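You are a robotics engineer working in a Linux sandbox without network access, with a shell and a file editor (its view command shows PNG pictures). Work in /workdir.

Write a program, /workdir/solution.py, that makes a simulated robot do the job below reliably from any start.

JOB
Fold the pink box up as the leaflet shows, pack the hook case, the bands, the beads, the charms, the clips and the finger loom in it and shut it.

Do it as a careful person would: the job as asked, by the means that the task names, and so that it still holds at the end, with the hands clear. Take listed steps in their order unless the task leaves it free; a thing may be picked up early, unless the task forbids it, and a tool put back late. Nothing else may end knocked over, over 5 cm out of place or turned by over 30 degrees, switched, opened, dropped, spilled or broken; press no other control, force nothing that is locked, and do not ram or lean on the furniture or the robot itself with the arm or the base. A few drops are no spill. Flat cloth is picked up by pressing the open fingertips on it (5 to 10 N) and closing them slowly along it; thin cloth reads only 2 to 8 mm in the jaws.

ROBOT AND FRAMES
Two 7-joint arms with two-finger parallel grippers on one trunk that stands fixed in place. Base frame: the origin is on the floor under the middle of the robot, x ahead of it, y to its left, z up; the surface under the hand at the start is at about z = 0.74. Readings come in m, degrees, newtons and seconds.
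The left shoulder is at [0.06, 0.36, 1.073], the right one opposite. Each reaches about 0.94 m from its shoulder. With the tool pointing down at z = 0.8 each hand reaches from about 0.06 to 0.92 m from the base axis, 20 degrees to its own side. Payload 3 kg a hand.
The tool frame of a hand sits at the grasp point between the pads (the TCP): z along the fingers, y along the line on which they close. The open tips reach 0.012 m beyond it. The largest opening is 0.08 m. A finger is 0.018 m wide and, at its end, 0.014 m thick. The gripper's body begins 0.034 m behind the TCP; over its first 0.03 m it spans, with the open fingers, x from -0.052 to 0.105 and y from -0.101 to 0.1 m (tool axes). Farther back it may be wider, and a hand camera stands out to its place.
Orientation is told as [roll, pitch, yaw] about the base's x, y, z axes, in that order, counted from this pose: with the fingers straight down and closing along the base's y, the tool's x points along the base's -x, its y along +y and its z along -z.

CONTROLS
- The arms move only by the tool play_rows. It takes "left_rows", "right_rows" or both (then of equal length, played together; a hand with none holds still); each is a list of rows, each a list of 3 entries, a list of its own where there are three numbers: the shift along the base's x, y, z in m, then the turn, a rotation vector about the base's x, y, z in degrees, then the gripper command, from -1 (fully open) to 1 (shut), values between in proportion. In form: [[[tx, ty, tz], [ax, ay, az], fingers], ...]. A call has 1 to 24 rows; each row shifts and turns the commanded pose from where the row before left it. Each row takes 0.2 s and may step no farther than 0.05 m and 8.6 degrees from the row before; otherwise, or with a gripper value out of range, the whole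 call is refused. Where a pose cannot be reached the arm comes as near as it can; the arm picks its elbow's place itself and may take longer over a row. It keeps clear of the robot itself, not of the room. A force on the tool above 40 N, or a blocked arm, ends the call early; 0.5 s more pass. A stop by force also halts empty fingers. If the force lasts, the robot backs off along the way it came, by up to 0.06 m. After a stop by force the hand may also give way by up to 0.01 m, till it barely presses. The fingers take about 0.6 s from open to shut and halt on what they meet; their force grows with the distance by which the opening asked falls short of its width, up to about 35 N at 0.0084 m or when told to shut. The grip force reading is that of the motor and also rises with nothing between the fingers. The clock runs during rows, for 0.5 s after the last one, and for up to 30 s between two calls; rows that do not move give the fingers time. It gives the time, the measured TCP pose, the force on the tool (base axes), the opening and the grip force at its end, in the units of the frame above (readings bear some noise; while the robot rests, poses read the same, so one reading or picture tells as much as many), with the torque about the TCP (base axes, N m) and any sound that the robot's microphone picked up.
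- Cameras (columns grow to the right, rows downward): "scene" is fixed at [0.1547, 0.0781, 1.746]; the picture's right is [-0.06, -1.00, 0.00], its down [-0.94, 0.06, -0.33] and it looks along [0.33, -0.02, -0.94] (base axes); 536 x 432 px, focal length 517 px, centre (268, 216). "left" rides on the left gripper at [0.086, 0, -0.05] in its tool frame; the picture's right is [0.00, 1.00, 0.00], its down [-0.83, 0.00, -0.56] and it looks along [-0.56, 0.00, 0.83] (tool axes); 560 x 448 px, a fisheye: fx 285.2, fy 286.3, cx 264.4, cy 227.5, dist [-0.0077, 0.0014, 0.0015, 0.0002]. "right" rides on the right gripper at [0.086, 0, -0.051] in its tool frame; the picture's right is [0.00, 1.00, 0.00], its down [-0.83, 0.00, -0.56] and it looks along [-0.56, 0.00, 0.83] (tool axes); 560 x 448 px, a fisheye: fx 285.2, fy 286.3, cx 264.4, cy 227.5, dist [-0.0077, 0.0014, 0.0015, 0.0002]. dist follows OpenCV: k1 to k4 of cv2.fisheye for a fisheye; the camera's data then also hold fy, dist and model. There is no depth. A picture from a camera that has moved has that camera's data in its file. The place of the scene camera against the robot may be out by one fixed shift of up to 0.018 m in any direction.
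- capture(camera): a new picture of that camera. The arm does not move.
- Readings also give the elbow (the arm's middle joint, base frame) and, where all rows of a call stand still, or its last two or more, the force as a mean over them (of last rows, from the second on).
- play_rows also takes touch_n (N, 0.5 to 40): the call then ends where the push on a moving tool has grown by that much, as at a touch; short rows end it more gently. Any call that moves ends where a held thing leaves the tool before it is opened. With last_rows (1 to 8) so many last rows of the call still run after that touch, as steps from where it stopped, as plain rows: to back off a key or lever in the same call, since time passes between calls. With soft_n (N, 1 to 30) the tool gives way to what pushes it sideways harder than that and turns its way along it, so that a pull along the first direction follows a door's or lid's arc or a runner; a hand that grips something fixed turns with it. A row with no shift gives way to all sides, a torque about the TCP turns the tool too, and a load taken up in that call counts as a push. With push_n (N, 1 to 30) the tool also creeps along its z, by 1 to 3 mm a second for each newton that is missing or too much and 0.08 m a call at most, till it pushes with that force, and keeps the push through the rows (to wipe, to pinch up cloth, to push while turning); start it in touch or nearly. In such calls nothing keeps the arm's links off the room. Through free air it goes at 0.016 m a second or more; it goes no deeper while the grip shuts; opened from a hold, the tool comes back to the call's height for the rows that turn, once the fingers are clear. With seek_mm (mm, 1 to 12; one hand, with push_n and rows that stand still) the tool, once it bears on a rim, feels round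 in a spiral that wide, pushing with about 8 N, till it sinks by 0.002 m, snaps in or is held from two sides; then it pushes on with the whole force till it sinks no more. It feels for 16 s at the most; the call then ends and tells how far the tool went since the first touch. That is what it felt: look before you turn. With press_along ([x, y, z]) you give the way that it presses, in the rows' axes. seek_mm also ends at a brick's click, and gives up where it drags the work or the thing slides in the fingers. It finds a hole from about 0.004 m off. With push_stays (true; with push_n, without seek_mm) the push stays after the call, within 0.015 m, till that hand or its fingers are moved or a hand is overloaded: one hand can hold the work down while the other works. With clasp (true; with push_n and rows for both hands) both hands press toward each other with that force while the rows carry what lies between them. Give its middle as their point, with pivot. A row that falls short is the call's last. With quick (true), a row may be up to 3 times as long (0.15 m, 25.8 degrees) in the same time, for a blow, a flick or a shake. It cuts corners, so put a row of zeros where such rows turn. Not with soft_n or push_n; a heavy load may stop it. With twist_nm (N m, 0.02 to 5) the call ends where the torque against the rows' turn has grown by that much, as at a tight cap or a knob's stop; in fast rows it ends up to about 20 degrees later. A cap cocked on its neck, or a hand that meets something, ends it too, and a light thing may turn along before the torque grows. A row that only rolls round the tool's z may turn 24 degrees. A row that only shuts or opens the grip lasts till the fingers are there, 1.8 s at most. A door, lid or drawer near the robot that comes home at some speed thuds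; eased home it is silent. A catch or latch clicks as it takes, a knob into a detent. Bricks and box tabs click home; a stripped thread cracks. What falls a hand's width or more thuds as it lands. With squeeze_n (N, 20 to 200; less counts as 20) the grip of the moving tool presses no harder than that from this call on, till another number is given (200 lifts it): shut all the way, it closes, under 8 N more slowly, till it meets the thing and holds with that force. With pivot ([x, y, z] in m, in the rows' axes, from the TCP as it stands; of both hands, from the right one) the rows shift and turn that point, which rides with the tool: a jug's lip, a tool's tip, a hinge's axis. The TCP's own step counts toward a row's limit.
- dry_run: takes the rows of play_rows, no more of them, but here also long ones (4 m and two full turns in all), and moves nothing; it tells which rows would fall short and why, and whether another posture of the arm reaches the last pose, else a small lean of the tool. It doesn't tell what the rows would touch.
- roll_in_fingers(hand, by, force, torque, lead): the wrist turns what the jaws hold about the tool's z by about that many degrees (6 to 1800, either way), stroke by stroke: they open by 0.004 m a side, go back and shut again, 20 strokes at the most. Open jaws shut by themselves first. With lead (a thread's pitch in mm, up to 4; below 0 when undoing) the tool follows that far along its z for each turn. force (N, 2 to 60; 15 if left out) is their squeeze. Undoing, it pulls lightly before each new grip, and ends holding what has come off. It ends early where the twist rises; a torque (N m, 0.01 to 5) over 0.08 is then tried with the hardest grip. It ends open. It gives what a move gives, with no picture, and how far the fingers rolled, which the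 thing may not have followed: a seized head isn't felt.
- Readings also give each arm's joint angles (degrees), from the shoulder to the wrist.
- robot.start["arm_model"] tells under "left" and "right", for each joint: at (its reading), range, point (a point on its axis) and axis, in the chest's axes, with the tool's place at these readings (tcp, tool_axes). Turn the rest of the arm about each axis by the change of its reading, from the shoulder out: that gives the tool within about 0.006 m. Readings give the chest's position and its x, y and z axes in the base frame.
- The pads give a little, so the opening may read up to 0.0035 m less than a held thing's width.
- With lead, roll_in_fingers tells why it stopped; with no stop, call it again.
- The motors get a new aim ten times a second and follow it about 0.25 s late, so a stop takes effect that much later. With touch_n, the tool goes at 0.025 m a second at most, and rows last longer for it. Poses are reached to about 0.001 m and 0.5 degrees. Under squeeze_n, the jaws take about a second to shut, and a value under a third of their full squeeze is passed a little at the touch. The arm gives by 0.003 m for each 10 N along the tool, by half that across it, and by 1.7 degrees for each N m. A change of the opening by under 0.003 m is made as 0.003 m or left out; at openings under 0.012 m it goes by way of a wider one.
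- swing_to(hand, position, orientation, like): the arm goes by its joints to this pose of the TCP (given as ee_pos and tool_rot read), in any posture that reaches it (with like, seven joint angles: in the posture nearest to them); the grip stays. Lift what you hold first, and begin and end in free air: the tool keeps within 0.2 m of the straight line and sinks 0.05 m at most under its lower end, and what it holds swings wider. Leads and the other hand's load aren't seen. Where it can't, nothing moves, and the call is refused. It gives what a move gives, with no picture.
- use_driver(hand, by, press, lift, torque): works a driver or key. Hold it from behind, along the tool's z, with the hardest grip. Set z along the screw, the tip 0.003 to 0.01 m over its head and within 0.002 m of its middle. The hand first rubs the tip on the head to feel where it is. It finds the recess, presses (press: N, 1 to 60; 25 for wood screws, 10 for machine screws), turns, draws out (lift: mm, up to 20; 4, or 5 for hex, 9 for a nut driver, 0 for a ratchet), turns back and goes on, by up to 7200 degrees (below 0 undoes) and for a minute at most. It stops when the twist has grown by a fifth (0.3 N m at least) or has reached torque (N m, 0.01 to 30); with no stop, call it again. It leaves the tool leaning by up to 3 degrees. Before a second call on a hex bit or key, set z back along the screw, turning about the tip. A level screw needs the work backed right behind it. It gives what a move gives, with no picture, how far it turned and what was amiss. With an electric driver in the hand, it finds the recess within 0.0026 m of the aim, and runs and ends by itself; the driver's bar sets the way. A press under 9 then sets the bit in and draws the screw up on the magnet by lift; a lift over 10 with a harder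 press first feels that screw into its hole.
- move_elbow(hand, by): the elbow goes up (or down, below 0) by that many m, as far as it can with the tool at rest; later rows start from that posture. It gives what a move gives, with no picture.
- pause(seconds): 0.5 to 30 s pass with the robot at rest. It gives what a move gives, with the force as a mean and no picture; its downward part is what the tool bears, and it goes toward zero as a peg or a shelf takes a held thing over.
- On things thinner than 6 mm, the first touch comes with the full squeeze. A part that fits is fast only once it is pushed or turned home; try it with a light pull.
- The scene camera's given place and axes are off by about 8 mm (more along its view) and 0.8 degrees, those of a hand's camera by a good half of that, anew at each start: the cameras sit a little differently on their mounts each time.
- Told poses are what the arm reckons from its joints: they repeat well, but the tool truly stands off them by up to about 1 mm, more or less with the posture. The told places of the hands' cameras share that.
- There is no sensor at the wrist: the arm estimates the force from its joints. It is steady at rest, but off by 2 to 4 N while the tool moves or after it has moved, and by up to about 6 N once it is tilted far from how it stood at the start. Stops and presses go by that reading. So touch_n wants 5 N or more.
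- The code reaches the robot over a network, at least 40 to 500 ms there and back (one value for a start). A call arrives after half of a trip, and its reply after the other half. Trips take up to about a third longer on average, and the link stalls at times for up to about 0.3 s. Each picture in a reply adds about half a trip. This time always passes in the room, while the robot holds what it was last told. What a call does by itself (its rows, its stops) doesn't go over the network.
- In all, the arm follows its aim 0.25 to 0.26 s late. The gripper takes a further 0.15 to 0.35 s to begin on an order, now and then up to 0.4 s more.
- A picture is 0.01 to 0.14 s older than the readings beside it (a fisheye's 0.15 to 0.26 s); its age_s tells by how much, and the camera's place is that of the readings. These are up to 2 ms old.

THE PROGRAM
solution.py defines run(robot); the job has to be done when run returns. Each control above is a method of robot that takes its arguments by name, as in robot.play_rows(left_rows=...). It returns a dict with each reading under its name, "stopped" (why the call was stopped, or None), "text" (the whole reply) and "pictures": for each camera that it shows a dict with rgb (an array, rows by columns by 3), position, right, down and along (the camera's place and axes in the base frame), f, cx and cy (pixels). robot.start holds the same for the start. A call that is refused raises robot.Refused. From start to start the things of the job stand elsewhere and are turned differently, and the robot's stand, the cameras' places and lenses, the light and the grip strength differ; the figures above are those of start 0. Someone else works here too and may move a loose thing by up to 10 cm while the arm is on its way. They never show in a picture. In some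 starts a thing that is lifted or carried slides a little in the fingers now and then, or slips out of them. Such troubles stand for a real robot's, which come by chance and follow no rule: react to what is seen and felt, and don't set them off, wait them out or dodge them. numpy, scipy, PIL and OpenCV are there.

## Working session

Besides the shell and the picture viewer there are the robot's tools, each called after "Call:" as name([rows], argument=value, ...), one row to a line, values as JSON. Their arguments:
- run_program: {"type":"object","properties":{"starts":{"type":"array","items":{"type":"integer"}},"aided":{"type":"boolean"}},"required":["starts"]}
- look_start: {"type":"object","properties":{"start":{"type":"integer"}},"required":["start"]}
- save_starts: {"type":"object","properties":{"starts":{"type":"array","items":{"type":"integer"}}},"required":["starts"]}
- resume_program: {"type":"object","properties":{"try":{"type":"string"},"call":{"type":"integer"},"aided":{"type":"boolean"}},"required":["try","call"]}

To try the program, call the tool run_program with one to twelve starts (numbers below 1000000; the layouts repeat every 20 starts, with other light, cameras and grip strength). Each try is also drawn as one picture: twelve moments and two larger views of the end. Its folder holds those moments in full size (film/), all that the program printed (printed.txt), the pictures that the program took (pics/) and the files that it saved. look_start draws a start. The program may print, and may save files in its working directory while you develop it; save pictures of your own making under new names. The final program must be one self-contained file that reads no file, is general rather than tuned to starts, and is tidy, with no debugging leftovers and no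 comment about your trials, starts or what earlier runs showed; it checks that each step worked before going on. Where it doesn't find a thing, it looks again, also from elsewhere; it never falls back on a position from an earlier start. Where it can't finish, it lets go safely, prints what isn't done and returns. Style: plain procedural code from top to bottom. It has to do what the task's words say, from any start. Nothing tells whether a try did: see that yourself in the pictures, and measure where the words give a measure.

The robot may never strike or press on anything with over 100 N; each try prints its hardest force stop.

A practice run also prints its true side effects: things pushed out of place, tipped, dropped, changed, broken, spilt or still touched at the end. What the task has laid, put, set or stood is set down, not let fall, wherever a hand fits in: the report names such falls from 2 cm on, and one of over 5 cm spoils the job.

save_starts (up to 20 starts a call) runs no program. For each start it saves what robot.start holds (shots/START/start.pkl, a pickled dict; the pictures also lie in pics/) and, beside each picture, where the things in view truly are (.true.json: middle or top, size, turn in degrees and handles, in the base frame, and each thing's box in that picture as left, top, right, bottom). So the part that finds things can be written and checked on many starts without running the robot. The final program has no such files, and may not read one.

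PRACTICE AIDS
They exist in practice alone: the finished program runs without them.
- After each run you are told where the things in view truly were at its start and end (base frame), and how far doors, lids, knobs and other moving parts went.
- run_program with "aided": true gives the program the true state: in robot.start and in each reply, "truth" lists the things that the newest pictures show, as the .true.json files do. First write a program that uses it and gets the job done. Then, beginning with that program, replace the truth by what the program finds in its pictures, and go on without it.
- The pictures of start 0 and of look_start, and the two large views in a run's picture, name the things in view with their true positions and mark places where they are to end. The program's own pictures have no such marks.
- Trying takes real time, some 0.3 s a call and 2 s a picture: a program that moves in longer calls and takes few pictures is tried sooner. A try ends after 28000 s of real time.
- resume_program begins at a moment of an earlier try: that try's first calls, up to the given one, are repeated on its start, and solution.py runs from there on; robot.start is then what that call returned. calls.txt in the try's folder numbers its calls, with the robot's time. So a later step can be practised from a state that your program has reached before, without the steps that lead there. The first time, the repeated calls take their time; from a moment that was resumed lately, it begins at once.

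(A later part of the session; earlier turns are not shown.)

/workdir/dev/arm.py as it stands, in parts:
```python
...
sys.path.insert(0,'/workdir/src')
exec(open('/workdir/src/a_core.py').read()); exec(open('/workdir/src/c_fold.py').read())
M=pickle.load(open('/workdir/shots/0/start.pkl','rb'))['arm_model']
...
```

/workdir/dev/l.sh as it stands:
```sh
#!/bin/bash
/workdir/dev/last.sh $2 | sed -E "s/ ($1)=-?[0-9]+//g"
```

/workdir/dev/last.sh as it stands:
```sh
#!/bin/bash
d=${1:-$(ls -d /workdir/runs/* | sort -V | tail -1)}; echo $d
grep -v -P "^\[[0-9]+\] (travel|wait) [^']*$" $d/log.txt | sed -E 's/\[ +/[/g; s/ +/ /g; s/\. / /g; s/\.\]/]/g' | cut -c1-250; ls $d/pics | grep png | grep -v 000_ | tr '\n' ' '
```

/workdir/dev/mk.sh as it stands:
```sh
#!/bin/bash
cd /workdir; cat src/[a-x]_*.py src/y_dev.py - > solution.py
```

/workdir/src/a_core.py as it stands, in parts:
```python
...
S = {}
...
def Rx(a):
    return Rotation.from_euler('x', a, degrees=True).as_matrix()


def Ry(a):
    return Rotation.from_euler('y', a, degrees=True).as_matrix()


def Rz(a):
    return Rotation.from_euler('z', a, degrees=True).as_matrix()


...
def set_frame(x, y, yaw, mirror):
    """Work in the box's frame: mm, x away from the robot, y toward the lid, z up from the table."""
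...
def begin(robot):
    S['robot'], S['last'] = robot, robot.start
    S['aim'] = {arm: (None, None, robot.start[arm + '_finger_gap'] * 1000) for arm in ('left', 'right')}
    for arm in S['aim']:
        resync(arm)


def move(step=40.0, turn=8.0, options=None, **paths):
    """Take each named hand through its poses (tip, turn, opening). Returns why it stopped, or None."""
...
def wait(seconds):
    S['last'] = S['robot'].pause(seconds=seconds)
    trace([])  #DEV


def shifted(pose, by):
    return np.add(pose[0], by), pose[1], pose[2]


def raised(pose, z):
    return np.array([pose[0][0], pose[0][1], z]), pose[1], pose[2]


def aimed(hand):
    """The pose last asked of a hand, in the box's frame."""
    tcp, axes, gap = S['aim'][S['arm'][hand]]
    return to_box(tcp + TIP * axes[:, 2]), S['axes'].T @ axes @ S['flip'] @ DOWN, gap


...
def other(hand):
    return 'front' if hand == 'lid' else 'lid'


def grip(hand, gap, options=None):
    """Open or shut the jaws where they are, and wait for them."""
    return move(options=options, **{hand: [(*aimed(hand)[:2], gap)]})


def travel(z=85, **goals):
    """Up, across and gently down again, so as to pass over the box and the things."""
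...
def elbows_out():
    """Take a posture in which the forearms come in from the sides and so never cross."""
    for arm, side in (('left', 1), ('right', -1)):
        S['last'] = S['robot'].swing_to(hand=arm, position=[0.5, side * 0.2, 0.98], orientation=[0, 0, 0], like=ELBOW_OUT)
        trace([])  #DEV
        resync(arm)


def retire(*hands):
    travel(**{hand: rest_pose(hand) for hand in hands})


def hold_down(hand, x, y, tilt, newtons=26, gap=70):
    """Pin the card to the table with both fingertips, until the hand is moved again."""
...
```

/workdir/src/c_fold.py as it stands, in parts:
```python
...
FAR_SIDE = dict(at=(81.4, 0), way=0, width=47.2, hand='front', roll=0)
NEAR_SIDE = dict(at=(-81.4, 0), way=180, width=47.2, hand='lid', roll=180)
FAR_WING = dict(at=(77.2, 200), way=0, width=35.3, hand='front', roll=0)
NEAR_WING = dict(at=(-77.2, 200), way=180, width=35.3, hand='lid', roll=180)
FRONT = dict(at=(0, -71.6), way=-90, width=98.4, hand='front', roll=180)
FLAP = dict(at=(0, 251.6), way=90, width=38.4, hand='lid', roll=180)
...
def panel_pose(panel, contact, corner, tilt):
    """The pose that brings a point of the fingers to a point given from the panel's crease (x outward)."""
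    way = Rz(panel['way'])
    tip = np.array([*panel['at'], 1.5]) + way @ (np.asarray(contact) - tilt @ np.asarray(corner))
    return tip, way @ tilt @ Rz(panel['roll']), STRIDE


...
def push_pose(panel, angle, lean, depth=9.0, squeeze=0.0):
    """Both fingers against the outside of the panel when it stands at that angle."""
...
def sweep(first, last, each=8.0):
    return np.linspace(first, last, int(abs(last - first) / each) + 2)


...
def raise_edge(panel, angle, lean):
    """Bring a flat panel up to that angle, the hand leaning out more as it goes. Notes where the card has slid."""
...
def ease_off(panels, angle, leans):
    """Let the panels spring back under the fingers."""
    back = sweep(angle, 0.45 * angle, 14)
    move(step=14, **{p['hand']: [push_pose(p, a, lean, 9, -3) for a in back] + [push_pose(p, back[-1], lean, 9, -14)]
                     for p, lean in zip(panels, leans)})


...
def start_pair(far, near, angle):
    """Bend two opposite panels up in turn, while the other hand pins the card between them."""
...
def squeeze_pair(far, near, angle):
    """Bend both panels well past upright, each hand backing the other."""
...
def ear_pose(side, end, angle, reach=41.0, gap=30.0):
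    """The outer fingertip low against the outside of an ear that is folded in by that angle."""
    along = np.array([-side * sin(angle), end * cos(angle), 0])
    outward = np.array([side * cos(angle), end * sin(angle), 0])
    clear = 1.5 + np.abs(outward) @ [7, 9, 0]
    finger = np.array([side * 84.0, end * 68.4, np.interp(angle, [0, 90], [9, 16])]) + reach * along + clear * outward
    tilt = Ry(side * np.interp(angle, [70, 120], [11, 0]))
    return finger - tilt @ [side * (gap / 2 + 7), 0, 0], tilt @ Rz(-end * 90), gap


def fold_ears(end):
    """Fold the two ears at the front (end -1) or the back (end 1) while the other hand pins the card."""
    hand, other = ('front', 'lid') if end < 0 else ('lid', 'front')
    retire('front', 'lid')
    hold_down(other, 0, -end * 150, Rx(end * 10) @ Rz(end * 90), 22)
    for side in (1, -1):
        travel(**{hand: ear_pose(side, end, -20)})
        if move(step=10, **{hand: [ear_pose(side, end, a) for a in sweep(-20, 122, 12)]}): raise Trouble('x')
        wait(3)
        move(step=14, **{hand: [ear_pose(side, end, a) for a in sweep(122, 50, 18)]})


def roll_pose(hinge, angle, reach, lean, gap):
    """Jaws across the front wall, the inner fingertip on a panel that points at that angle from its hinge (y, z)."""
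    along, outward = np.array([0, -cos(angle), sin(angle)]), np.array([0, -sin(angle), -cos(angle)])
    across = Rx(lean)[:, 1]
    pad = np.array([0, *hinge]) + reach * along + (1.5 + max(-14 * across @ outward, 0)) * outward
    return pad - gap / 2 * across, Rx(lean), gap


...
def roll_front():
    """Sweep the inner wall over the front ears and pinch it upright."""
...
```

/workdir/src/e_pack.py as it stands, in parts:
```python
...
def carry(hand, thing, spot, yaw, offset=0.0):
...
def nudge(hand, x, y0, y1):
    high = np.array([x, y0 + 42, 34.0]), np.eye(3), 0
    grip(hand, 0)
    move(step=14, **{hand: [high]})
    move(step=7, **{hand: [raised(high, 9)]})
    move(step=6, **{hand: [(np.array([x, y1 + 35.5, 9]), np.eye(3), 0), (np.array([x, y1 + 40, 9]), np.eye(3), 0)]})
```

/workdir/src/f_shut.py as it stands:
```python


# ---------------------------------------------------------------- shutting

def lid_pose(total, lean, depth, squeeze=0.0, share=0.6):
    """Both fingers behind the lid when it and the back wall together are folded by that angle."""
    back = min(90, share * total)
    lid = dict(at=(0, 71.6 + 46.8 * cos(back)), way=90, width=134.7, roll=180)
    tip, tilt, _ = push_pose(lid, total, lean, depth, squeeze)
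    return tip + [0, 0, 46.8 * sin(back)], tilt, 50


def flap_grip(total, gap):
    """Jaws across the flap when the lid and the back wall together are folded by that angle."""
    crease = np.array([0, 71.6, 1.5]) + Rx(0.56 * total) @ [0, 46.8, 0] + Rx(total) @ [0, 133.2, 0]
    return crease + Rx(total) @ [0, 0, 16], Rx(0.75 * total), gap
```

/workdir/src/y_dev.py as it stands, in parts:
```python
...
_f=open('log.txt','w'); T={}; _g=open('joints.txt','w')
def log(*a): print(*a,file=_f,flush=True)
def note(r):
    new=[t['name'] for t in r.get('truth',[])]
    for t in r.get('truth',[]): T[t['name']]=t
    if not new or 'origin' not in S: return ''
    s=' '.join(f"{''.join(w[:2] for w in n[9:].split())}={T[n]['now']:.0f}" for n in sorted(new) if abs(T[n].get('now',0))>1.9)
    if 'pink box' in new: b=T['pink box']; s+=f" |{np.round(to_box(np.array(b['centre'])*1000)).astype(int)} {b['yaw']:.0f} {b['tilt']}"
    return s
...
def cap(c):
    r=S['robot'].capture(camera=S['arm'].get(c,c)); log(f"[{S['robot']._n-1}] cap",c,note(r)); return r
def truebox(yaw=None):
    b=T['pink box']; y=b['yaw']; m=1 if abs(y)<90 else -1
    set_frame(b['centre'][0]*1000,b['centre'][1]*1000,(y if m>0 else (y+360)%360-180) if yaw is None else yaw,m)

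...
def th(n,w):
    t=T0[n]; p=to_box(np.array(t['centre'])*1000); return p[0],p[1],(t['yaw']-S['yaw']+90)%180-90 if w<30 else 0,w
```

Call:
resume_program(try="runs/040_start0", call=245, aided=true)

```text
start 0: the program ran to its end; ended at 616 s after 38 calls; force stops 0; side effects: none; picture: runs/041_start0/film.png
truly, at the start (base frame, m): pink box middle [0.547, -0.035, 0.741], turned -3.0 degrees; hook case middle [0.468, -0.328, 0.748], turned 177.0 degrees; pink box inside top [0.547, -0.034, 0.743], turned -3.0 degrees; bands middle [0.43, 0.358, 0.75], turned -51.0 degrees; beads middle [0.73, 0.337, 0.75], turned 147.0 degrees; charms middle [0.5, 0.336, 0.75], turned 171.0 degrees; clips middle [0.497, -0.255, 0.748], turned -115.0 degrees; finger loom middle [0.58, -0.271, 0.751], turned -18.0 degrees; pink box wall top middle [0.54, -0.157, 0.741], turned to -0.0 degrees (shut 90.0, open 0.0); pink box inner wall middle [0.538, -0.184, 0.741], turned to 0.0 degrees (shut 90.0, open 0.0); pink box front wall middle [0.541, -0.13, 0.741], turned to -0.0 degrees (shut 90.0, open 0.0); pink box lid flap middle [0.563, 0.235, 0.741], turned to 0.0 degrees (shut 90.0, open 0.0); pink box left front ear middle [0.436, -0.126, 0.741], turned to -0.0 degrees (shut 90.0, open 0.0); pink box right front ear middle [0.646, -0.139, 0.741], turned to -0.0 degrees (shut 90.0, open 0.0); pink box lid middle [0.558, 0.15, 0.741], turned to 0.0 degrees (shut 90.0, open 0.0); pink box left side middle [0.442, -0.029, 0.741], turned to -0.0 degrees (shut 90.0, open 0.0)
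truly, at the end (base frame, m): pink box middle [0.558, -0.109, 0.742], turned -1.0 degrees; hook case middle [0.569, -0.058, 0.752], turned 178.0 degrees; pink box inside top [0.558, -0.107, 0.743], turned -1.0 degrees; bands middle [0.509, -0.139, 0.754], turned -47.0 degrees; beads middle [0.559, -0.141, 0.754], turned 152.0 degrees; charms middle [0.608, -0.143, 0.754], turned 170.0 degrees; clips middle [0.52, -0.091, 0.752], turned -77.0 degrees; finger loom middle [0.596, -0.089, 0.754], turned -2.0 degrees; pink box lid flap middle [0.564, 0.132, 0.792], turned to 95.5 degrees (shut 90.0, open 0.0); pink box wall top middle [0.556, -0.177, 0.789], turned to 89.3 degrees (shut 90.0, open 0.0); pink box front wall middle [0.556, -0.18, 0.765], turned to 89.4 degrees (shut 90.0, open 0.0); pink box inner wall middle [0.556, -0.173, 0.765], turned to 89.8 degrees (shut 90.0, open 0.0); pink box right front ear middle [0.609, -0.178, 0.765], turned to 89.6 degrees (shut 90.0, open 0.0); pink box left lid wing middle [0.486, 0.075, 0.776], turned to 92.6 degrees (shut 90.0, open 0.0); pink box lid middle [0.562, 0.075, 0.758], turned to 14.4 degrees (shut 90.0, open 0.0); pink box right lid wing middle [0.639, 0.071, 0.776], turned to 89.7 degrees (shut 90.0, open 0.0)
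truly, parts that move: pink box wall top turns from 90 (shut) to 0 (open) degrees: -0 at the start, -0 to 89.3 on the way, 89.3 at the end; pink box inner wall turns from 90 (shut) to 0 (open) degrees: 0 at the start, 0 to 89.9 on the way, 89.8 at the end; pink box front wall turns from 90 (shut) to 0 (open) degrees: -0 at the start, -0 to 90.1 on the way, 89.4 at the end; pink box lid flap turns from 90 (shut) to 0 (open) degrees: 0 at the start, 0 to 137.9 on the way, 95.5 at the end; pink box left front ear turns from 90 (shut) to 0 (open) degrees: -0 at the start, -0 to -0 on the way, -0 at the end; pink box right front ear turns from 90 (shut) to 0 (open) degrees: -0 at the start, -0 to 90.3 on the way, 89.6 at the end; pink box lid turns from 90 (shut) to 0 (open) degrees: 0 at the start, -0.1 to 39.3 on the way, 14.4 at the end; pink box left side turns from 90 (shut) to 0 (open) degrees: -0 at the start, -0 to 89.2 on the way, 89.2 at the end
```

```bash
cd /workdir; sed -E 's/\[ +/[/g; s/ +/ /g; s/ (frwa|inwa|wato|lesi|risi|lefrea|rifrea|lebaea|ribaea)=-?[0-9]+//g' runs/041_start0/log.txt | head -22; ls runs/041_start0/pics | grep png
```

```text
[1] travel f[0.4 -68.4 77.2] F[0 0 2] g59 |[0 0 1] -2 0
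[2] travel f[0.2 -67.7 57.7] F[2 -2 0] g59 |[0 0 1] -2 0
[3] f[0.3 -68.5 50.1] F[-4 -2 19] g60 |[0 0 1] -2 0
[4] travel l[0.2 251. 37.7] F[0 2 0] g36 leliwi=93 lifl=79 riliwi=90 |[0 0 1] -2 0
[5] travel l[-0.3 251.7 17.8] F[0 1 0] g36 leliwi=93 lifl=79 riliwi=90 |[0 0 1] -2 0
[6] grip l[-0.3 251.8 17.3] F[1 0 -2] g3 leliwi=93 lifl=90 riliwi=90 |[0 0 1] -2 0
[7] l[-0.5 190.7 132.6] F[1 3 -3] g3 leliwi=93 li=39 lifl=74 riliwi=90 |[0 0 3] -1 2
[8] grip l[-0.5 190.1 132.6] F[1 0 -3] g80 li=10 lifl=80 |[0 0 2] -1 0
[9] l[-0.2 166.6 164.2] F[1 1 -3] g80 lifl=80 |[0 0 2] -1 0
[10] cap scene lifl=80 |[0 0 2] -1 0
[11] travel l[-0.2 261.7 63.5] F[0 1 0] g50 li=10 lifl=80 |[1 0 2] -1 0
[12] travel l[-0.1 261.4 43. ] F[1 1 1] g50 li=10 lifl=80 riliwi=90 |[1 0 2] -1 0
[13] l[-0.6 237. 43.8] F[1 5 0] g50 leliwi=93 li=15 lifl=138 riliwi=90 |[1 0 1] -1 0
[14] l[-0.6 193.4 99.7] F[1 1 0] g50 leliwi=93 li=14 lifl=96 riliwi=90 |[1 0 1] -1 0
[15] l[-0.2 130. 140.3] F[1 3 0] g50 li=14 lifl=96 |[1 0 1] -1 0
[16] l[0. 61.2 144. ] F[0 1 0] g50 |[1 0 1] -1 0
[17] cap scene |[1 0 1] -1 0
[18] f[0.7 -82.8 29.5] F[3 -3 0] g59 |[1 0 2] -1 0
[19] l[-0.4 38.8 137.4] F[1 1 0] g50 |[1 0 2] -1 0
[20] l[-0.4 19.1 127.8] F[0 1 1] g50 |[1 0 2] -1 0
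[21] cap front |[1 0 2] -1 0
[22] l[0.2 0.4 115.6] F[0 1 -1] g50 |[1 0 2] -1 0
302_scene.png
312_scene.png
319_scene.png
323_right.png
326_right.png
328_right.png
333_right.png
336_right.png
338_right.png
341_scene.png
```

```bash
cd /workdir; python3 - <<'E'
s=open('src/f_shut.py').read()
s=s.replace("def flap_grip(total, gap):","def flap_grip(total, gap, share):").replace("Rx(0.56 * total)","Rx(share * total)")
open('src/f_shut.py','w').write(s)
s=open('src/y_dev.py').read()
s=s.replace("if abs(T[n].get('now',0))>1.9)","if abs(T[n].get('now',0))>1.9 and n[9:] not in HIDE)").replace("def log(","HIDE=[]\nTRAY=['front wall','inner wall','wall top','left side','right side','left front ear','right front ear']\ndef log(")
open('src/y_dev.py','w').write(s)
E
dev/mk.sh <<'E'
def run(robot):
    HIDE.extend(TRAY)
    begin(robot); note(robot.start); set_frame(557,-109,-2,1)
    for a in ('left','right'): S['aim'][a]=S['aim'][a][:2]+(0,)
    p=(np.array([0,-68,58.]),Rx(25)@Rz(90),60)
    travel(front=p)
    move(step=3,front=[raised(p,42)])
    travel(lid=flap_grip(0,36,0))
    grip('lid',0,dict(squeeze_n=20))
    move(step=14,lid=[flap_grip(t,0,0.3) for t in sweep(0,56)]+[flap_grip(t,0,np.interp(t,[22,56],[0,0.3])) for t in sweep(56,22)])
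    grip('lid',50)
    move(step=20,lid=[shifted(aimed('lid'),Rx(16)@[0,0,40])])
    travel(z=120,lid=shifted(lid_pose(22,25,30,0,0),[0,25,0]))
    move(step=10,lid=[lid_pose(22,25,30,0,0)])
    for a,b in ((22,35),(35,50),(50,80),(80,110)):
        move(step=10,lid=[lid_pose(t,28,30,3,np.interp(t,[22,60],[0,0.55])) for t in sweep(a,b)])
    cap('scene')
    move(step=10,front=[raised(p,62),shifted(raised(p,62),[0,-24,0]),shifted(raised(p,30),[0,-24,0]),shifted(raised(p,30),[0,-14.5,0])])
    for t in (120,130,140,150,160,170,176,180,183):
        if move(step=8,lid=[lid_pose(t,30,30,2)]): break
        if t in (130,150,160): cap('front')
    cap('front'); wait(6)
    move(step=5,lid=[shifted(aimed('lid'),[0,20,40])])
    cap('front')
    move(front=[shifted(aimed('front'),[0,-60,20])])
    cap('front')
    retire('lid','front'); cap('scene')
E
```

```text
(no output)
```

Call:
resume_program(try="runs/040_start0", call=245, aided=true)

```text
start 0: the program ran to its end; ended at 619 s after 37 calls; force stops 1, the hardest at 45 N; side effects: none; picture: runs/042_start0/film.png
truly, at the start (base frame, m): pink box middle [0.547, -0.035, 0.741], turned -3.0 degrees; hook case middle [0.468, -0.328, 0.748], turned 177.0 degrees; pink box inside top [0.547, -0.034, 0.743], turned -3.0 degrees; bands middle [0.43, 0.358, 0.75], turned -51.0 degrees; beads middle [0.73, 0.337, 0.75], turned 147.0 degrees; charms middle [0.5, 0.336, 0.75], turned 171.0 degrees; clips middle [0.497, -0.255, 0.748], turned -115.0 degrees; finger loom middle [0.58, -0.271, 0.751], turned -18.0 degrees; pink box wall top middle [0.54, -0.157, 0.741], turned to -0.0 degrees (shut 90.0, open 0.0); pink box inner wall middle [0.538, -0.184, 0.741], turned to 0.0 degrees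 (shut 90.0, open 0.0); pink box front wall middle [0.541, -0.13, 0.741], turned to -0.0 degrees (shut 90.0, open 0.0); pink box lid flap middle [0.563, 0.235, 0.741], turned to 0.0 degrees (shut 90.0, open 0.0); pink box left front ear middle [0.436, -0.126, 0.741], turned to -0.0 degrees (shut 90.0, open 0.0); pink box right front ear middle [0.646, -0.139, 0.741], turned to -0.0 degrees (shut 90.0, open 0.0); pink box lid middle [0.558, 0.15, 0.741], turned to 0.0 degrees (shut 90.0, open 0.0); pink box left side middle [0.442, -0.029, 0.741], turned to -0.0 degrees (shut 90.0, open 0.0)
truly, at the end (base frame, m): pink box middle [0.562, -0.09, 0.741], turned 0.0 degrees; hook case middle [0.568, -0.071, 0.751], turned 175.0 degrees; pink box inside top [0.562, -0.089, 0.743], turned 0.0 degrees; bands middle [0.509, -0.132, 0.753], turned -45.0 degrees; beads middle [0.563, -0.13, 0.753], turned 152.0 degrees; charms middle [0.611, -0.131, 0.753], turned 171.0 degrees; clips middle [0.521, -0.095, 0.751], turned -81.0 degrees; finger loom middle [0.596, -0.097, 0.754], turned -3.0 degrees; pink box lid flap middle [0.561, 0.067, 0.884], turned to 77.2 degrees (shut 90.0, open 0.0); pink box wall top middle [0.563, -0.159, 0.789], turned to 88.2 degrees (shut 90.0, open 0.0); pink box front wall middle [0.563, -0.162, 0.765], turned to 89.4 degrees (shut 90.0, open 0.0); pink box inner wall middle [0.563, -0.155, 0.766], turned to 90.9 degrees (shut 90.0, open 0.0); pink box lid middle [0.561, 0.055, 0.812], turned to 52.9 degrees (shut 90.0, open 0.0); pink box right front ear middle [0.615, -0.158, 0.765], turned to 89.6 degrees (shut 90.0, open 0.0); pink box left lid wing middle [0.487, 0.04, 0.822], turned to 97.6 degrees (shut 90.0, open 0.0); pink box right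 lid wing middle [0.638, 0.04, 0.822], turned to 90.9 degrees (shut 90.0, open 0.0)
truly, parts that move: pink box wall top turns from 90 (shut) to 0 (open) degrees: -0 at the start, -0 to 89.3 on the way, 88.2 at the end; pink box inner wall turns from 90 (shut) to 0 (open) degrees: 0 at the start, 0 to 91.5 on the way, 90.9 at the end; pink box front wall turns from 90 (shut) to 0 (open) degrees: -0 at the start, -0 to 90.5 on the way, 89.4 at the end; pink box lid flap turns from 90 (shut) to 0 (open) degrees: 0 at the start, 0 to 90.6 on the way, 77.2 at the end; pink box left front ear turns from 90 (shut) to 0 (open) degrees: -0 at the start, -0 to -0 on the way, -0 at the end; pink box right front ear turns from 90 (shut) to 0 (open) degrees: -0 at the start, -0 to 90.8 on the way, 89.6 at the end; pink box lid turns from 90 (shut) to 0 (open) degrees: 0 at the start, 0 to 121.1 on the way, 52.9 at the end; pink box left side turns from 90 (shut) to 0 (open) degrees: -0 at the start, -0 to 89.2 on the way, 89.1 at the end
```

```bash
cd /workdir; dev/last.sh
```

```text
/workdir/runs/042_start0
[3] f[0.4 -68.5 50.2] F[-5 -3 25] g60 lebaea=72 ribaea=72 |[0 0 1] -2 0
[6] grip l[-0.5 251.6 17.8] F[-1 1 -2] g3 leliwi=93 lifl=90 riliwi=90 |[1 0 2] -2 0
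[7] l[-0.3 217.6 96.3] F[3 2 0] g3 leliwi=93 li=36 lifl=80 riliwi=90 |[1 0 1] -2 0
[8] l[-0.3 236.6 67.1] F[0 5 1] g3 leliwi=93 li=22 lifl=85 riliwi=90 |[1 0 1] -2 0
[9] grip l[-0.2 237 68 ] F[1 1 -1] g50 leliwi=93 li=17 lifl=85 riliwi=90 |[1 0 1] -2 0
[10] l[-0.4 224.7 104.8] F[0 1 -2] g50 li=17 lifl=85 |[1 0 1] -2 0
[13] l[1.1 245.3 20.8] F[-1 15 3] g50 leliwi=93 li=18 lifl=85 riliwi=90 |[2 -1 1] -2 0
[14] l[-0.7 221.2 50.4] F[0 3 -1] g50 leliwi=93 li=30 lifl=91 riliwi=90 |[2 -2 1] -2 0
[15] l[-0.3 195.9 85.8] F[0 0 -2] g50 leliwi=93 li=41 lifl=91 riliwi=90 |[2 -2 2] -2 0
[16] l[-0.8 133.4 132.1] F[-1 2 0] g50 leliwi=93 li=76 lifl=91 riliwi=90 |[2 -2 1] -2 0
[17] l[-0.3 69.8 140 ] F[-2 6 7] g50 leliwi=95 li=91 lifl=91 riliwi=94 |[2 -2 1] -2 0
[18] cap scene leliwi=95 li=91 lifl=91 riliwi=95 |[2 -2 1] -2 0
[19] f[1 -83.5 29.4] F[2 -5 0] g59 leliwi=98 li=92 lifl=91 riliwi=97 |[2 -2 1] -2 0
[20] l[-0.3 44 132.4] F[0 5 0] g50 leliwi=114 li=101 lifl=91 riliwi=111 |[2 -1 2] -2 0
[21] l[-0.5 23.9 123.2] F[0 4 1] g50 leliwi=127 li=108 lifl=91 riliwi=118 |[2 -1 2] -2 0
[22] cap front leliwi=127 li=108 lifl=91 riliwi=118 |[2 -2 2] -2 0
[23] l[-0.6 6 110.9] F[0 3 2] g50 leliwi=138 li=114 lifl=91 riliwi=127 |[2 -2 2] -2 0
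[24] l[-1.1 -9.8 97.2] F[0 4 3] g50 leliwi=152 li=117 lifl=91 riliwi=140 |[2 -2 1] -2 0
[25] cap front leliwi=152 li=117 lifl=91 riliwi=140 |[2 -2 1] -2 0
[26] l[-1 -16.1 87.2] F[-2 4 10] g50 leliwi=162 li=121 lifl=91 riliwi=152 |[2 -2 1] -2 0
[27] cap front leliwi=162 li=121 lifl=91 riliwi=152 |[2 -2 1] -2 0
[28] l[0.5 -19 85.4] F[-9 15 36] g50 leliwi=162 li=121 lifl=91 riliwi=153 |[4 -3 1] -2 0
[29] l[1.8 -19 86.3] F[0 4 5] g50 ['stopped in row 2 (left hand): the force on the tool passed its limit at 45 N (the readings are from after the stop); the commanded pose is now the measured one'] leliwi=163 li=120 lifl=91 riliwi=152 |[5 -3 1] -2 0
[30] cap front leliwi=163 li=120 lifl=91 riliwi=152 |[5 -3 1] -2 0
[32] l[1.2 -0.3 123.7] F[1 0 -2] g50 leliwi=98 li=78 lifl=91 |[5 -3 1] -2 0
[33] cap front leliwi=98 li=77 lifl=91 |[5 -3 1] -2 0
[34] f[0.2 -145.1 49.7] F[2 -1 0] g59 leliwi=98 li=77 lifl=91 riliwi=91 |[5 -3 1] -2 0
[35] cap front leliwi=98 li=77 lifl=91 riliwi=91 |[5 -3 1] -2 0
[37] cap scene leliwi=98 li=53 lifl=77 riliwi=91 |[4 19 1] 0 0
303_scene.png 322_scene.png 326_right.png 329_right.png 331_right.png 334_right.png 337_right.png 339_right.png 341_scene.png 
```

```bash
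cd /workdir; python3 - <<'E'
s=open('src/c_fold.py').read()
s=s.replace("np.interp(angle, [70, 120], [11, 0])","np.interp(angle, [70, 120, 160], [11, 0, -9])")
a=s.index("def fold_ears"); b=s.index("def roll_pose")
s=s[:a]+'''def fold_ears(end, angle):
    """Fold the two ears at the front (end -1) or the back (end 1) while the other hand pins the card."""
    hand = 'front' if end < 0 else 'lid'
    hold_down(other(hand), 0, -end * 150, Rx(end * 10) @ Rz(end * 90), 22)
    for side in (1, -1):
        travel(**{hand: ear_pose(side, end, -20)})
        move(step=12, **{hand: [ear_pose(side, end, a) for a in sweep(-20, angle, 12)]})
        wait(2.5)
        move(step=16, **{hand: [ear_pose(side, end, a) for a in sweep(angle, 0.4 * angle, 18)]})


def raise_front():
    hold_down('lid', 0, 30, Rz(-90), 22, 40)
    raise_edge(FRONT, 95, 10)
    ease_off([FRONT], 90, [10])


def crease_flat(panel, lean):
    """Bend a panel right over onto the lid, so that it comes to rest a little past upright."""
    found = raise_edge(panel, 100, lean)
    hand = panel['hand']
    flat = panel_pose(found, [-20, 0, 7], [9, 0, 0], Ry(lean))
    move(step=7, **{hand: [push_pose(found, a, lean, 7, 3) for a in sweep(100, 140)] + [shifted(flat, [0, 0, 5]), flat]})
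    wait(2.5)
    move(step=10, **{hand: [shifted(flat, [0, 0, 8])] + [push_pose(found, a, lean, 7) for a in sweep(135, 80, 14)]})


'''+s[b:]
s+='''

def lock_front():
    top = np.array([0, -65, 56.0]), Rz(90), 60
    travel(front=top)
    move(step=3, front=[raised(top, 39)])
    log(S['last'].get('heard'))


def slide_tray(shift):
    grip_pose = np.array([0, -68.0, 33]), np.eye(3), 34
    travel(front=grip_pose)
    grip('front', 0, dict(squeeze_n=20))
    move(step=20, front=[shifted(aimed('front'), shift)])
    grip('front', 34)
'''
open('src/c_fold.py','w').write(s)
s=open('src/y_dev.py').read()
s+='''
def look():
    retire('front','lid'); cap('scene'); truebox(); log('FRAME',S['origin'],S['yaw'])
'''
open('src/y_dev.py','w').write(s)
E
dev/mk.sh <<'E'
def run(robot):
    begin(robot); note(robot.start); truebox()
    elbows_out()
    start_pair(FAR_SIDE,NEAR_SIDE,105); squeeze_pair(FAR_SIDE,NEAR_SIDE,140)
    look(); fold_ears(-1,122)
    look(); fold_ears(1,162)
    look(); raise_front()
    retire('front','lid'); hold_down('lid',0,165,Rx(-8)@Rz(-90),24)
    roll_front(); lock_front(); look()
    HIDE.extend(TRAY)
    for n,x in (('charms',49),('bands',-49),('beads',0)):
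        carry('lid',th(n,43),(x,-5),0)
        nudge('lid',x,-5,-33)
    retire('lid')
    carry('front',th('loom',26),(37,19),0,-10)
    carry('front',th('clips',36),(-39,16),35)
    carry('front',th('hook',20),(8,49),0,-12)
    slide_tray([0,-80,0]); look()
    hold_down('front',-55,200,Ry(-25)); crease_flat(dict(FAR_WING,hand='lid'),24); look()
    hold_down('front',35,200,Ry(22)); crease_flat(NEAR_WING,18); look()
    hold_down('front',0,145,Rx(18)@Rz(90),28); crease_flat(FLAP,28); look()
E
```

```text
(no output)
```

Call:
run_program(starts=[0], aided=true)

```text
start 0: the program crashed; ended at 480 s after 226 calls; force stops 2, the hardest at 47 N; side effects: none; picture: runs/043_start0/film.png
truly, at the start (base frame, m): pink box middle [0.547, -0.035, 0.741], turned -3.0 degrees; hook case middle [0.468, -0.328, 0.748], turned 177.0 degrees; pink box inside top [0.547, -0.034, 0.743], turned -3.0 degrees; bands middle [0.43, 0.358, 0.75], turned -51.0 degrees; beads middle [0.73, 0.337, 0.75], turned 147.0 degrees; charms middle [0.5, 0.336, 0.75], turned 171.0 degrees; clips middle [0.497, -0.255, 0.748], turned -115.0 degrees; finger loom middle [0.58, -0.271, 0.751], turned -18.0 degrees; pink box wall top middle [0.54, -0.157, 0.741], turned to -0.0 degrees (shut 90.0, open 0.0); pink box inner wall middle [0.538, -0.184, 0.741], turned to 0.0 degrees (shut 90.0, open 0.0); pink box front wall middle [0.541, -0.13, 0.741], turned to -0.0 degrees (shut 90.0, open 0.0); pink box lid flap middle [0.563, 0.235, 0.741], turned to 0.0 degrees (shut 90.0, open 0.0); pink box left front ear middle [0.436, -0.126, 0.741], turned to -0.0 degrees (shut 90.0, open 0.0); pink box right front ear middle [0.646, -0.139, 0.741], turned to -0.0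 degrees (shut 90.0, open 0.0); pink box lid middle [0.558, 0.15, 0.741], turned to 0.0 degrees (shut 90.0, open 0.0); pink box left side middle [0.442, -0.029, 0.741], turned to -0.0 degrees (shut 90.0, open 0.0)
truly, at the end (base frame, m): pink box middle [0.563, 0.019, 0.741], turned -8.0 degrees; hook case middle [0.55, -0.037, 0.753], turned 171.0 degrees; pink box inside top [0.563, 0.021, 0.743], turned -8.0 degrees; bands middle [0.51, 0.0, 0.753], turned -53.0 degrees; beads middle [0.56, -0.002, 0.753], turned 148.0 degrees; charms middle [0.608, -0.012, 0.753], turned 166.0 degrees; clips middle [0.521, -0.001, 0.772], turned -85.0 degrees; finger loom middle [0.602, -0.002, 0.775], turned -10.0 degrees; pink box left lid wing middle [0.495, 0.219, 0.742], turned to -0.0 degrees (shut 90.0, open 0.0); pink box lid middle [0.589, 0.203, 0.742], turned to -0.0 degrees (shut 90.0, open 0.0); pink box right lid wing middle [0.666, 0.195, 0.759], turned to 89.4 degrees (shut 90.0, open 0.0); pink box back wall middle [0.576, 0.114, 0.742], turned to 0.0 degrees (shut 90.0, open 0.0); pink box right back ear middle [0.631, 0.078, 0.769], turned to 90.7 degrees (shut 90.0, open 0.0); pink box left back ear middle [0.514, 0.101, 0.769], turned to 78.1 degrees (shut 90.0, open 0.0); pink box lid flap middle [0.601, 0.288, 0.742], turned to 0.2 degrees (shut 90.0, open 0.0); pink box right side middle [0.648, 0.007, 0.765], turned to 79.7 degrees (shut 90.0, open 0.0)
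truly, parts that move: pink box wall top turns from 90 (shut) to 0 (open) degrees: -0 at the start, -0.2 to 44.6 on the way, 25.5 at the end; pink box inner wall turns from 90 (shut) to 0 (open) degrees: 0 at the start, 0 to 115.9 on the way, 65.4 at the end; pink box front wall turns from 90 (shut) to 0 (open) degrees: -0 at the start, -0 to 92.5 on the way, 23.7 at the end; pink box lid flap turns from 90 (shut) to 0 (open) degrees: 0 at the start, 0 to 0.2 on the way, 0.2 at the end; pink box left front ear turns from 90 (shut) to 0 (open) degrees: -0 at the start, -3.1 to 127 on the way, 71.4 at the end; pink box right front ear turns from 90 (shut) to 0 (open) degrees: -0 at the start, -3.8 to 128.7 on the way, 71.9 at the end; pink box lid turns from 90 (shut) to 0 (open) degrees: 0 at the start, 0 to 0.5 on the way, -0 at the end; pink box left side turns from 90 (shut) to 0 (open) degrees: -0 at the start, -0 to 136.8 on the way, 80 at the end
Traceback (most recent call last):
  File "solution.py", line 481, in run
    hold_down('front',35,200,Ry(22)); crease_flat(NEAR_WING,18); look()
                                      ~~~~~~~~~~~^^^^^^^^^^^^^^
  File "solution.py", line 339, in crease_flat
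    found = raise_edge(panel, 100, lean)
  File "solution.py", line 273, in raise_edge
    raise Trouble('a panel would not come up from the table')
<run_path>.Trouble: a panel would not come up from the table
```

```bash
cd /workdir; dev/last.sh | grep -v -E "catch_edge|hold_down|carry|nudge|grip|^[0-9.]+$" | cut -c1-190
```

```text
/workdir/runs/043_start0
[1] elbows_out |[0 0 1] -3 0
[2] elbows_out |[0 0 1] -3 0
[14] raise_edge f[76.8 -0 37.6] F[4 0 0] g20 risi=105 |[-3 -3 1] -3 0
[15] ease_off f[129.1 0.4 33.4] F[-1 -1 -1] g20 risi=52 |[-3 -3 1] -3 0
[28] raise_edge l[-79.1 0.4 38.2] F[-2 1 1] g20 lesi=104 risi=52 |[3 -2 1] -3 0
[29] ease_off l[-130.5 1 33.9] F[1 0 0] g20 lesi=51 risi=52 |[3 -2 1] -3 0
[32] squeeze_pair f[62.2 0.5 24.5] F[6 2 5] g20 l[-62.8 0.1 26 ] F[-4 2 7] g20 lesi=136 risi=136 |[1 -1 1] -3 0
[34] ease_off f[107.7 -0 30.1] F[0 -1 -1] g20 l[-116.3 0.9 43.3] F[2 1 -1] g20 lesi=81 risi=81 |[1 -1 1] -3 0
[36] cap scene |[1 -1 1] -3 0
FRAME [548 -36 740] -3.0
[43] fold_ears f[21.7 -58.3 16.5] F[0 1 -1] g30 rifrea=129 risi=81 |[1 0 1] -3 0
[45] fold_ears f[41 -105.7 16.8] F[0 1 1] g30 rifrea=73 |[1 0 2] -3 0
[48] fold_ears f[-20.6 -58.1 16.1] F[1 -1 0] g30 lefrea=127 lesi=80 rifrea=73 |[1 0 3] -3 1
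[50] fold_ears f[-39.5 -105 17.2] F[0 -1 0] g30 lefrea=72 |[1 -1 2] -3 0
[52] cap scene lefrea=72 rifrea=73 |[1 0 2] -3 0
FRAME [549 -36 740] -3.0
[59] fold_ears l[38.9 34 12.4] F[-2 2 0] g30 lefrea=72 ribaea=160 rifrea=73 risi=74 |[0 0 2] -3 0
[61] fold_ears l[30.3 97.7 18.8] F[0 2 -1] g30 lefrea=72 ribaea=91 rifrea=73 |[0 0 2] -3 0
[64] fold_ears l[-39.7 34.1 13.2] F[3 2 -2] g30 lebaea=160 lefrea=72 lesi=74 rifrea=73 |[0 0 2] -3 0
[66] fold_ears l[-31.3 98.6 18.3] F[2 1 0] g30 lebaea=92 lefrea=72 rifrea=73 |[0 0 2] -3 0
[68] cap scene lefrea=72 rifrea=73 |[0 0 2] -3 0
FRAME [549 -36 740] -3.0
[80] raise_edge f[0.1 -74 90.4] F[1 -2 -2] g20 frwa=88 inwa=7 lebaea=92 lefrea=89 ribaea=91 risi=73 wato=8 |[1 0 1] -3 0
[81] ease_off f[0.1 -166 61.9] F[1 -1 1] g20 frwa=42 lebaea=92 lesi=72 ribaea=91 risi=73 |[1 0 1] -3 0
[89] roll_front f[1.1 -62.5 57.5] F[3 -1 8] g48 frwa=88 inwa=30 lefrea=97 rifrea=97 wato=34 |[2 2 1] -3 0
[90] roll_front f[1.2 -56.1 42.3] F[0 -6 11] g48 frwa=92 inwa=54 lefrea=103 rifrea=102 wato=32 |[2 2 1] -3 0
[91] roll_front f[2.5 -53.2 42.8] F[1 0 2] g37 ['stopped in row 6 (right hand): the force on the tool passed its limit at 47 N (the readings are from after the stop); the commanded pose is n
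[92] roll_front f[1 -66.5 25.7] F[1 5 16] g17 frwa=90 inwa=116 lefrea=90 rifrea=90 wato=45 |[3 -1 1] -3 0
[93] roll_front f[0.8 -67.9 24.7] F[2 3 0] g30 frwa=88 inwa=110 lefrea=89 rifrea=89 wato=42 |[3 -2 2] -3 0
[96] lock_front f[-0.3 -63.2 49.5] F[-1 2 26] g60 frwa=40 inwa=95 lefrea=87 rifrea=87 wato=31 |[2 -6 2] -3 0
None
[98] cap scene frwa=44 inwa=66 lefrea=77 lesi=81 rifrea=78 wato=26 |[2 -8 2] -3 0
FRAME [551 -44 740] -3.0
[151] travel f[-3.6 50 22.9] F[3 -1 3] g7 ['stopped in row 5 (right hand): the force on the tool passed its limit at 40 N (the readings are from after the stop); the commanded pose is now th
[157] slide_tray f[0.1 -148.1 32.6] F[0 0 0] g0 |[3 67 2] -2 0
[160] cap scene |[3 67 2] -2 0
FRAME [558 23 740] -2.0
[173] raise_edge l[123.3 201.4 5.3] F[0 1 1] g20 lebaea=78 ribaea=91 |[0 0 2] -2 0
[180] raise_edge l[79.8 200.3 27.4] F[6 2 -2] g20 lebaea=78 ribaea=91 riliwi=94 |[-6 3 2] -2 0
[181] crease_flat l[46.2 200.4 14.3] F[4 2 5] g20 lebaea=78 ribaea=91 riliwi=157 |[-6 3 2] -2 0
[183] crease_flat l[88.3 200.9 25.8] F[1 0 -2] g20 lebaea=78 ribaea=91 riliwi=90 |[-5 3 2] -2 0
[185] cap scene riliwi=90 |[-4 2 1] -2 0
FRAME [554 25 740] -2.0
[186] travel f[29.2 150.3 92.3] F[1 -2 -2] g70 ['right hand out of reach, approached as far as the arm can: row 13 (row 13: the arm is stretched; short by 0.013 m and 1.0 degrees)'] lebaea=7
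[198] raise_edge l[-121.7 200 2.1] F[3 1 -2] g20 lebaea=78 ribaea=91 riliwi=89 |[8 -5 1] -8 0
[208] raise_edge l[-121.2 198.6 2.1] F[3 2 0] g20 lebaea=78 ribaea=91 riliwi=89 |[8 -5 1] -8 0
[217] raise_edge l[-119.6 199.4 1.3] F[6 3 4] g20 lebaea=78 ribaea=91 riliwi=89 |[9 -6 1] -8 0
[226] raise_edge l[-120.5 199.3 1.9] F[2 1 -2] g20 lebaea=78 ribaea=91 riliwi=89 |[9 -6 1] -8 0
049_scene.png 071_scene.png 091_scene.png 127_scene.png 196_scene.png 223_scene.png 
```

```bash
cd /workdir; sed -n '/^def run/,$p' runs/035_start0/solution.py; dev/l.sh 'lebaea|ribaea' runs/035_start0 | cut -c1-170; sed -n '82,90p' runs/043_start0/log.txt | sed -E 's/\[ +/[/g; s/ +/ /g' | cut -c1-170; sed -n '/^def run/,$p' runs/034_start0/solution.py
```

```text
def run(robot):
    begin(robot); note(robot.start); set_frame(553,-37,-3.2,1)
    S['aim']['left']=S['aim']['left'][:2]+(70,)
    travel(front=roll_pose((-71.6,1.5), 35, 90, 30, 48), z=110)
    move(step=8, front=[roll_pose((-71.6,1.5), a, np.interp(a,[35,90],[90,85]), 30, 48) for a in sweep(35,90)])
    cap('front')
    for a0,a1 in ((90,135),(135,160),(160,178)):
        move(step=6, front=[roll_pose((np.interp(a,[90,180],[-71.6,-64.7]),np.interp(a,[90,180],[55,48.7])), a, np.interp(a,[90,180],[31,32]), 30, 48) for a in sweep(a0,a1)])
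        cap('front')
    for z,l,g in ((42,22,45),(34,13,41),(26,5,37),(19,0,33)):
        if move(step=3, front=[clamp_pose(z,l,g)]): return
        cap('front')
    for g in (27,21,15,10,0):
        move(step=2, front=[(clamp_pose(19,0,max(g,10))[0],np.eye(3),g)]*3)
        log(S['last']['right_gripper_force'])
        cap('front')
    move(step=2, front=[(clamp_pose(19,0,10)[0],np.eye(3),30)]*3)
    retire('front')
    cap('front'); cap('scene')
runs/035_start0
[2] f[1.6 -107.2 77.4] F[2 -4 6] g48 frwa=75 inwa=12 lefrea=84 rifrea=84 wato=12 |[1 3 2] -3 0
[3] cap front frwa=75 inwa=12 lefrea=84 rifrea=84 wato=12 |[1 3 2] -3 0
[4] f[1.4 -70.6 68 ] F[3 -2 6] g49 frwa=87 inwa=15 lefrea=93 rifrea=93 wato=30 |[1 3 1] -3 0
[5] cap front frwa=87 inwa=15 lefrea=93 rifrea=93 wato=30 |[1 3 1] -3 0
[6] f[1.1 -58.3 52.5] F[0 0 6] g48 frwa=90 inwa=14 lefrea=102 rifrea=103 wato=52 |[1 3 1] -3 0
[7] cap front frwa=90 inwa=14 lefrea=102 rifrea=103 wato=52 |[1 3 1] -3 0
[8] f[0.9 -53.9 42.7] F[1 -1 6] g49 frwa=91 inwa=16 lefrea=105 rifrea=106 wato=65 |[1 3 1] -3 0
[9] cap front frwa=91 inwa=16 lefrea=105 rifrea=106 wato=66 |[1 3 1] -3 0
[10] f[1 -53 34.9] F[1 -2 4] g45 frwa=91 inwa=19 lefrea=96 rifrea=96 wato=82 |[1 3 1] -3 0
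[11] cap front frwa=91 inwa=18 lefrea=96 rifrea=96 wato=83 |[1 3 1] -3 0
[12] f[0.6 -53.9 30.6] F[2 -1 3] g41 frwa=89 inwa=18 lefrea=90 rifrea=90 wato=97 |[1 3 1] -3 0
[13] cap front frwa=89 inwa=18 lefrea=90 rifrea=90 wato=97 |[1 3 1] -3 0
[14] f[0.6 -55.2 26.5] F[1 0 3] g37 frwa=90 inwa=31 lefrea=90 rifrea=90 wato=98 |[1 3 1] -3 0
[15] cap front frwa=90 inwa=31 lefrea=90 rifrea=90 wato=98 |[1 3 1] -3 0
[16] f[0.5 -56.3 20.4] F[1 1 3] g34 frwa=90 inwa=44 lefrea=90 rifrea=90 wato=98 |[1 3 1] -3 0
[17] cap front frwa=90 inwa=44 lefrea=90 rifrea=90 wato=98 |[1 3 1] -3 0
[18] f[0.2 -58.4 19.5] F[2 3 1] g27 frwa=89 inwa=52 lefrea=90 rifrea=90 wato=98 |[1 3 2] -3 0
1.7
[19] cap front frwa=89 inwa=52 lefrea=90 rifrea=90 wato=98 |[1 3 2] -3 0
[20] f[0.2 -61.6 19.1] F[2 4 0] g22 frwa=89 inwa=61 lefrea=90 rifrea=90 wato=97 |[1 2 2] -3 0
2.5
[21] cap front frwa=89 inwa=61 lefrea=90 rifrea=90 wato=97 |[1 2 2] -3 0
[22] f[-0.2 -62.8 19.5] F[1 9 1] g19 frwa=89 inwa=68 lefrea=90 rifrea=90 wato=93 |[1 2 1] -3 0
15.4
[23] cap front frwa=89 inwa=68 lefrea=90 rifrea=90 wato=93 |[1 2 1] -3 0
[24] f[-0.4 -65.1 19.8] F[1 8 0] g16 frwa=89 inwa=86 lefrea=90 rifrea=90 wato=81 |[0 1 1] -3 0
20.2
[25] cap front frwa=89 inwa=86 lefrea=90 rifrea=90 wato=81 |[0 1 1] -3 0
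[26] f[-0.1 -68 20.4] F[0 3 5] g9 frwa=90 inwa=107 lefrea=90 rifrea=90 wato=74 |[0 1 2] -3 0
35.1
[27] cap front frwa=90 inwa=107 lefrea=90 rifrea=90 wato=74 |[0 1 2] -3 0
[28] f[-0.4 -68.1 20.6] F[2 1 0] g30 frwa=90 inwa=102 lefrea=90 rifrea=90 wato=77 |[0 1 2] -3 0
[30] cap front frwa=90 wato=78 |[0 1 2] -3 0
[31] cap scene frwa=90 wato=78 |[0 1 2] -3 0
100_scene.png 103_right.png 106_right.png 108_right.png 110_right.png 112_right.png 114_right.png 116_right.png 119_right.png 121_right.png 123_right.png 125_right.png 12
[79] catch_edge f[1.7 -175.4 10.5] F[1 -13 1] g20 frwa=2 inwa=9 lebaea=92 lesi=74 ribaea=91 risi=73 wato=9 |[1 1 1] -3 0
[80] raise_edge f[0.1 -74. 90.4] F[1 -2 -2] g20 frwa=88 inwa=7 lebaea=92 lefrea=89 ribaea=91 risi=73 wato=8 |[1 0 1] -3 0
[81] ease_off f[0.1 -166. 61.9] F[1 -1 1] g20 frwa=42 lebaea=92 lesi=72 ribaea=91 risi=73 |[1 0 1] -3 0
[82] travel f[-18.9 -270.6 158.4] F[3 -1 -1] g0 l[-19.9 420.3 159. ] F[1 0 0] g0 frwa=42 lefrea=72 rifrea=73 |[1 0 2] -3 0
[83] travel l[-0.4 165.5 30.2] F[0 0 -1] g70 lebaea=92 ribaea=91 |[1 0 2] -3 0
[84] travel l[-0.3 165.2 10.2] F[0 1 0] g70 lebaea=92 ribaea=91 |[1 0 2] -3 0
[85] hold_down l[-0. 165.6 4. ] F[-3 3 19] g70 lebaea=92 ribaea=91 |[1 0 1] -3 0
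[86] hold_down l[-0. 165.5 3.9] F[-4 4 24] g70 lebaea=92 ribaea=91 |[1 0 1] -3 0
[87] travel f[0.4 -175.8 48.2] F[2 -4 1] g48 frwa=41 |[1 0 1] -3 0
def run(robot):
    begin(robot); note(robot.start); set_frame(551,-35,-3.2,1)
    fold_ears(-1)
    fold_ears(1)
    retire('front')
    set_frame(552,-36,-3.2,1)
    hold_down('lid', 0, 30, Rz(-90), 22, 40)
    raise_edge(FRONT, 95, 10)
    ease_off([FRONT], 90, [10])
    hold_down('lid', 0, 165, Rx(-8)@Rz(-90), 24)
    cap('scene')
    travel(front=roll_pose((-71.6,1.5), 35, 92, 30, 34), z=110)
    move(step=8, front=[roll_pose((-71.6,1.5), a, np.interp(a,[35,90],[92,82]), 30, 34) for a in sweep(35,90)])
    cap('front')
    for a0,a1 in ((90,135),(135,178)):
        move(step=6, front=[roll_pose((np.interp(a,[90,180],[-71.6,-64.7]),np.interp(a,[90,180],[55,48.7])), a, np.interp(a,[90,180],[26,21]), 30, 34) for a in sweep(a0,a1)])
        cap('front')
    for z,l in ((47,25),(40,18),(33,10),(26,4),(19,0)):
        if move(step=4, front=[clamp_pose(z,l,34)]): return
        cap('front')
    for g in (28,22,16,10,0):
        move(step=2, front=[(clamp_pose(19,0,max(g,10))[0],np.eye(3),g)]*3)
        log(S['last']['right_gripper_force'])
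        cap('front')
    move(step=2, front=[(clamp_pose(19,0,10)[0],np.eye(3),30)]*3)
    retire('front')
    cap('front'); cap('scene')
```

```bash
cd /workdir; dev/l.sh 'lebaea|ribaea' runs/034_start0 | grep -v "cap front" | tail -9 | cut -c1-260; sed -n '88,93p' runs/043_start0/log.txt | sed -E 's/\[ +/[/g; s/ +/ /g; s/\[.stopped.*\] fr/STOP fr/' | cut -c1-200; grep -n "" runs/043_start0/calls.txt | sed -n '66,70p;84,92p' | cut -c1-100
```

```text
[38] hold_down l[0.5 164.4 4.2] F[-5 5 18] g70 frwa=41 |[1 -1 1] -3 0
[39] hold_down l[0.5 164.4 4.1] F[-6 6 22] g70 frwa=41 |[1 -1 1] -3 0
[40] cap scene frwa=41 |[1 -1 1] -3 0
[42] f[0.7 -102.5 77.2] F[2 -3 5] g34 frwa=66 inwa=22 lefrea=81 rifrea=81 wato=22 |[2 0 2] -3 0
[44] f[0.5 -71.5 64.7] F[2 -3 3] g34 frwa=75 inwa=25 lefrea=84 rifrea=84 wato=42 |[2 0 1] -3 0
[46] f[0.5 -61.3 55.1] F[-3 -7 33] g33 frwa=85 inwa=24 lefrea=98 rifrea=99 wato=48 |[2 0 1] -3 0
[48] f[0.7 -58.6 54.1] F[-1 -4 36] g33 frwa=88 inwa=24 lefrea=102 rifrea=103 wato=50 |[2 0 1] -3 0
[50] f[2.3 -56.3 53.8] F[3 2 4] g34 ['stopped in row 2 (right hand): the force on the tool passed its limit at 43 N (the readings are from after the stop); the commanded pose is now the measured one'] frwa=91 inwa=22 lefrea=102 rifrea=102 wato=51 |[4
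097_scene.png 100_right.png 103_right.png 105_right.png 107_right.png 
[85] hold_down l[-0. 165.6 4. ] F[-3 3 19] g70 lebaea=92 ribaea=91 |[1 0 1] -3 0
[86] hold_down l[-0. 165.5 3.9] F[-4 4 24] g70 lebaea=92 ribaea=91 |[1 0 1] -3 0
[87] travel f[0.4 -175.8 48.2] F[2 -4 1] g48 frwa=41 |[1 0 1] -3 0
[88] travel f[2.6 -182.8 32.5] F[-1 -22 13] g46 frwa=30 |[3 2 2] -3 0
[89] roll_front f[1.1 -62.5 57.5] F[3 -1 8] g48 frwa=88 inwa=30 lefrea=97 rifrea=97 wato=34 |[2 2 1] -3 0
[90] roll_front f[1.2 -56.1 42.3] F[0 -6 11] g48 frwa=92 inwa=54 lefrea=103 rifrea=102 wato=32 |[2 2 1] -3 0
66:66 160.4 s play_rows
67:67 164.4 s play_rows
68:68 164.7 s capture
69:69 168.4 s play_rows
70:70 169.8 s play_rows
84:84 204.6 s play_rows
85:85 206.8 s play_rows
86:86 207.9 s play_rows
87:87 210.3 s play_rows
88:88 211.7 s play_rows
89:89 217.3 s play_rows
90:90 218.9 s play_rows
91:91 220.8 s play_rows
92:92 226.2 s play_rows
```

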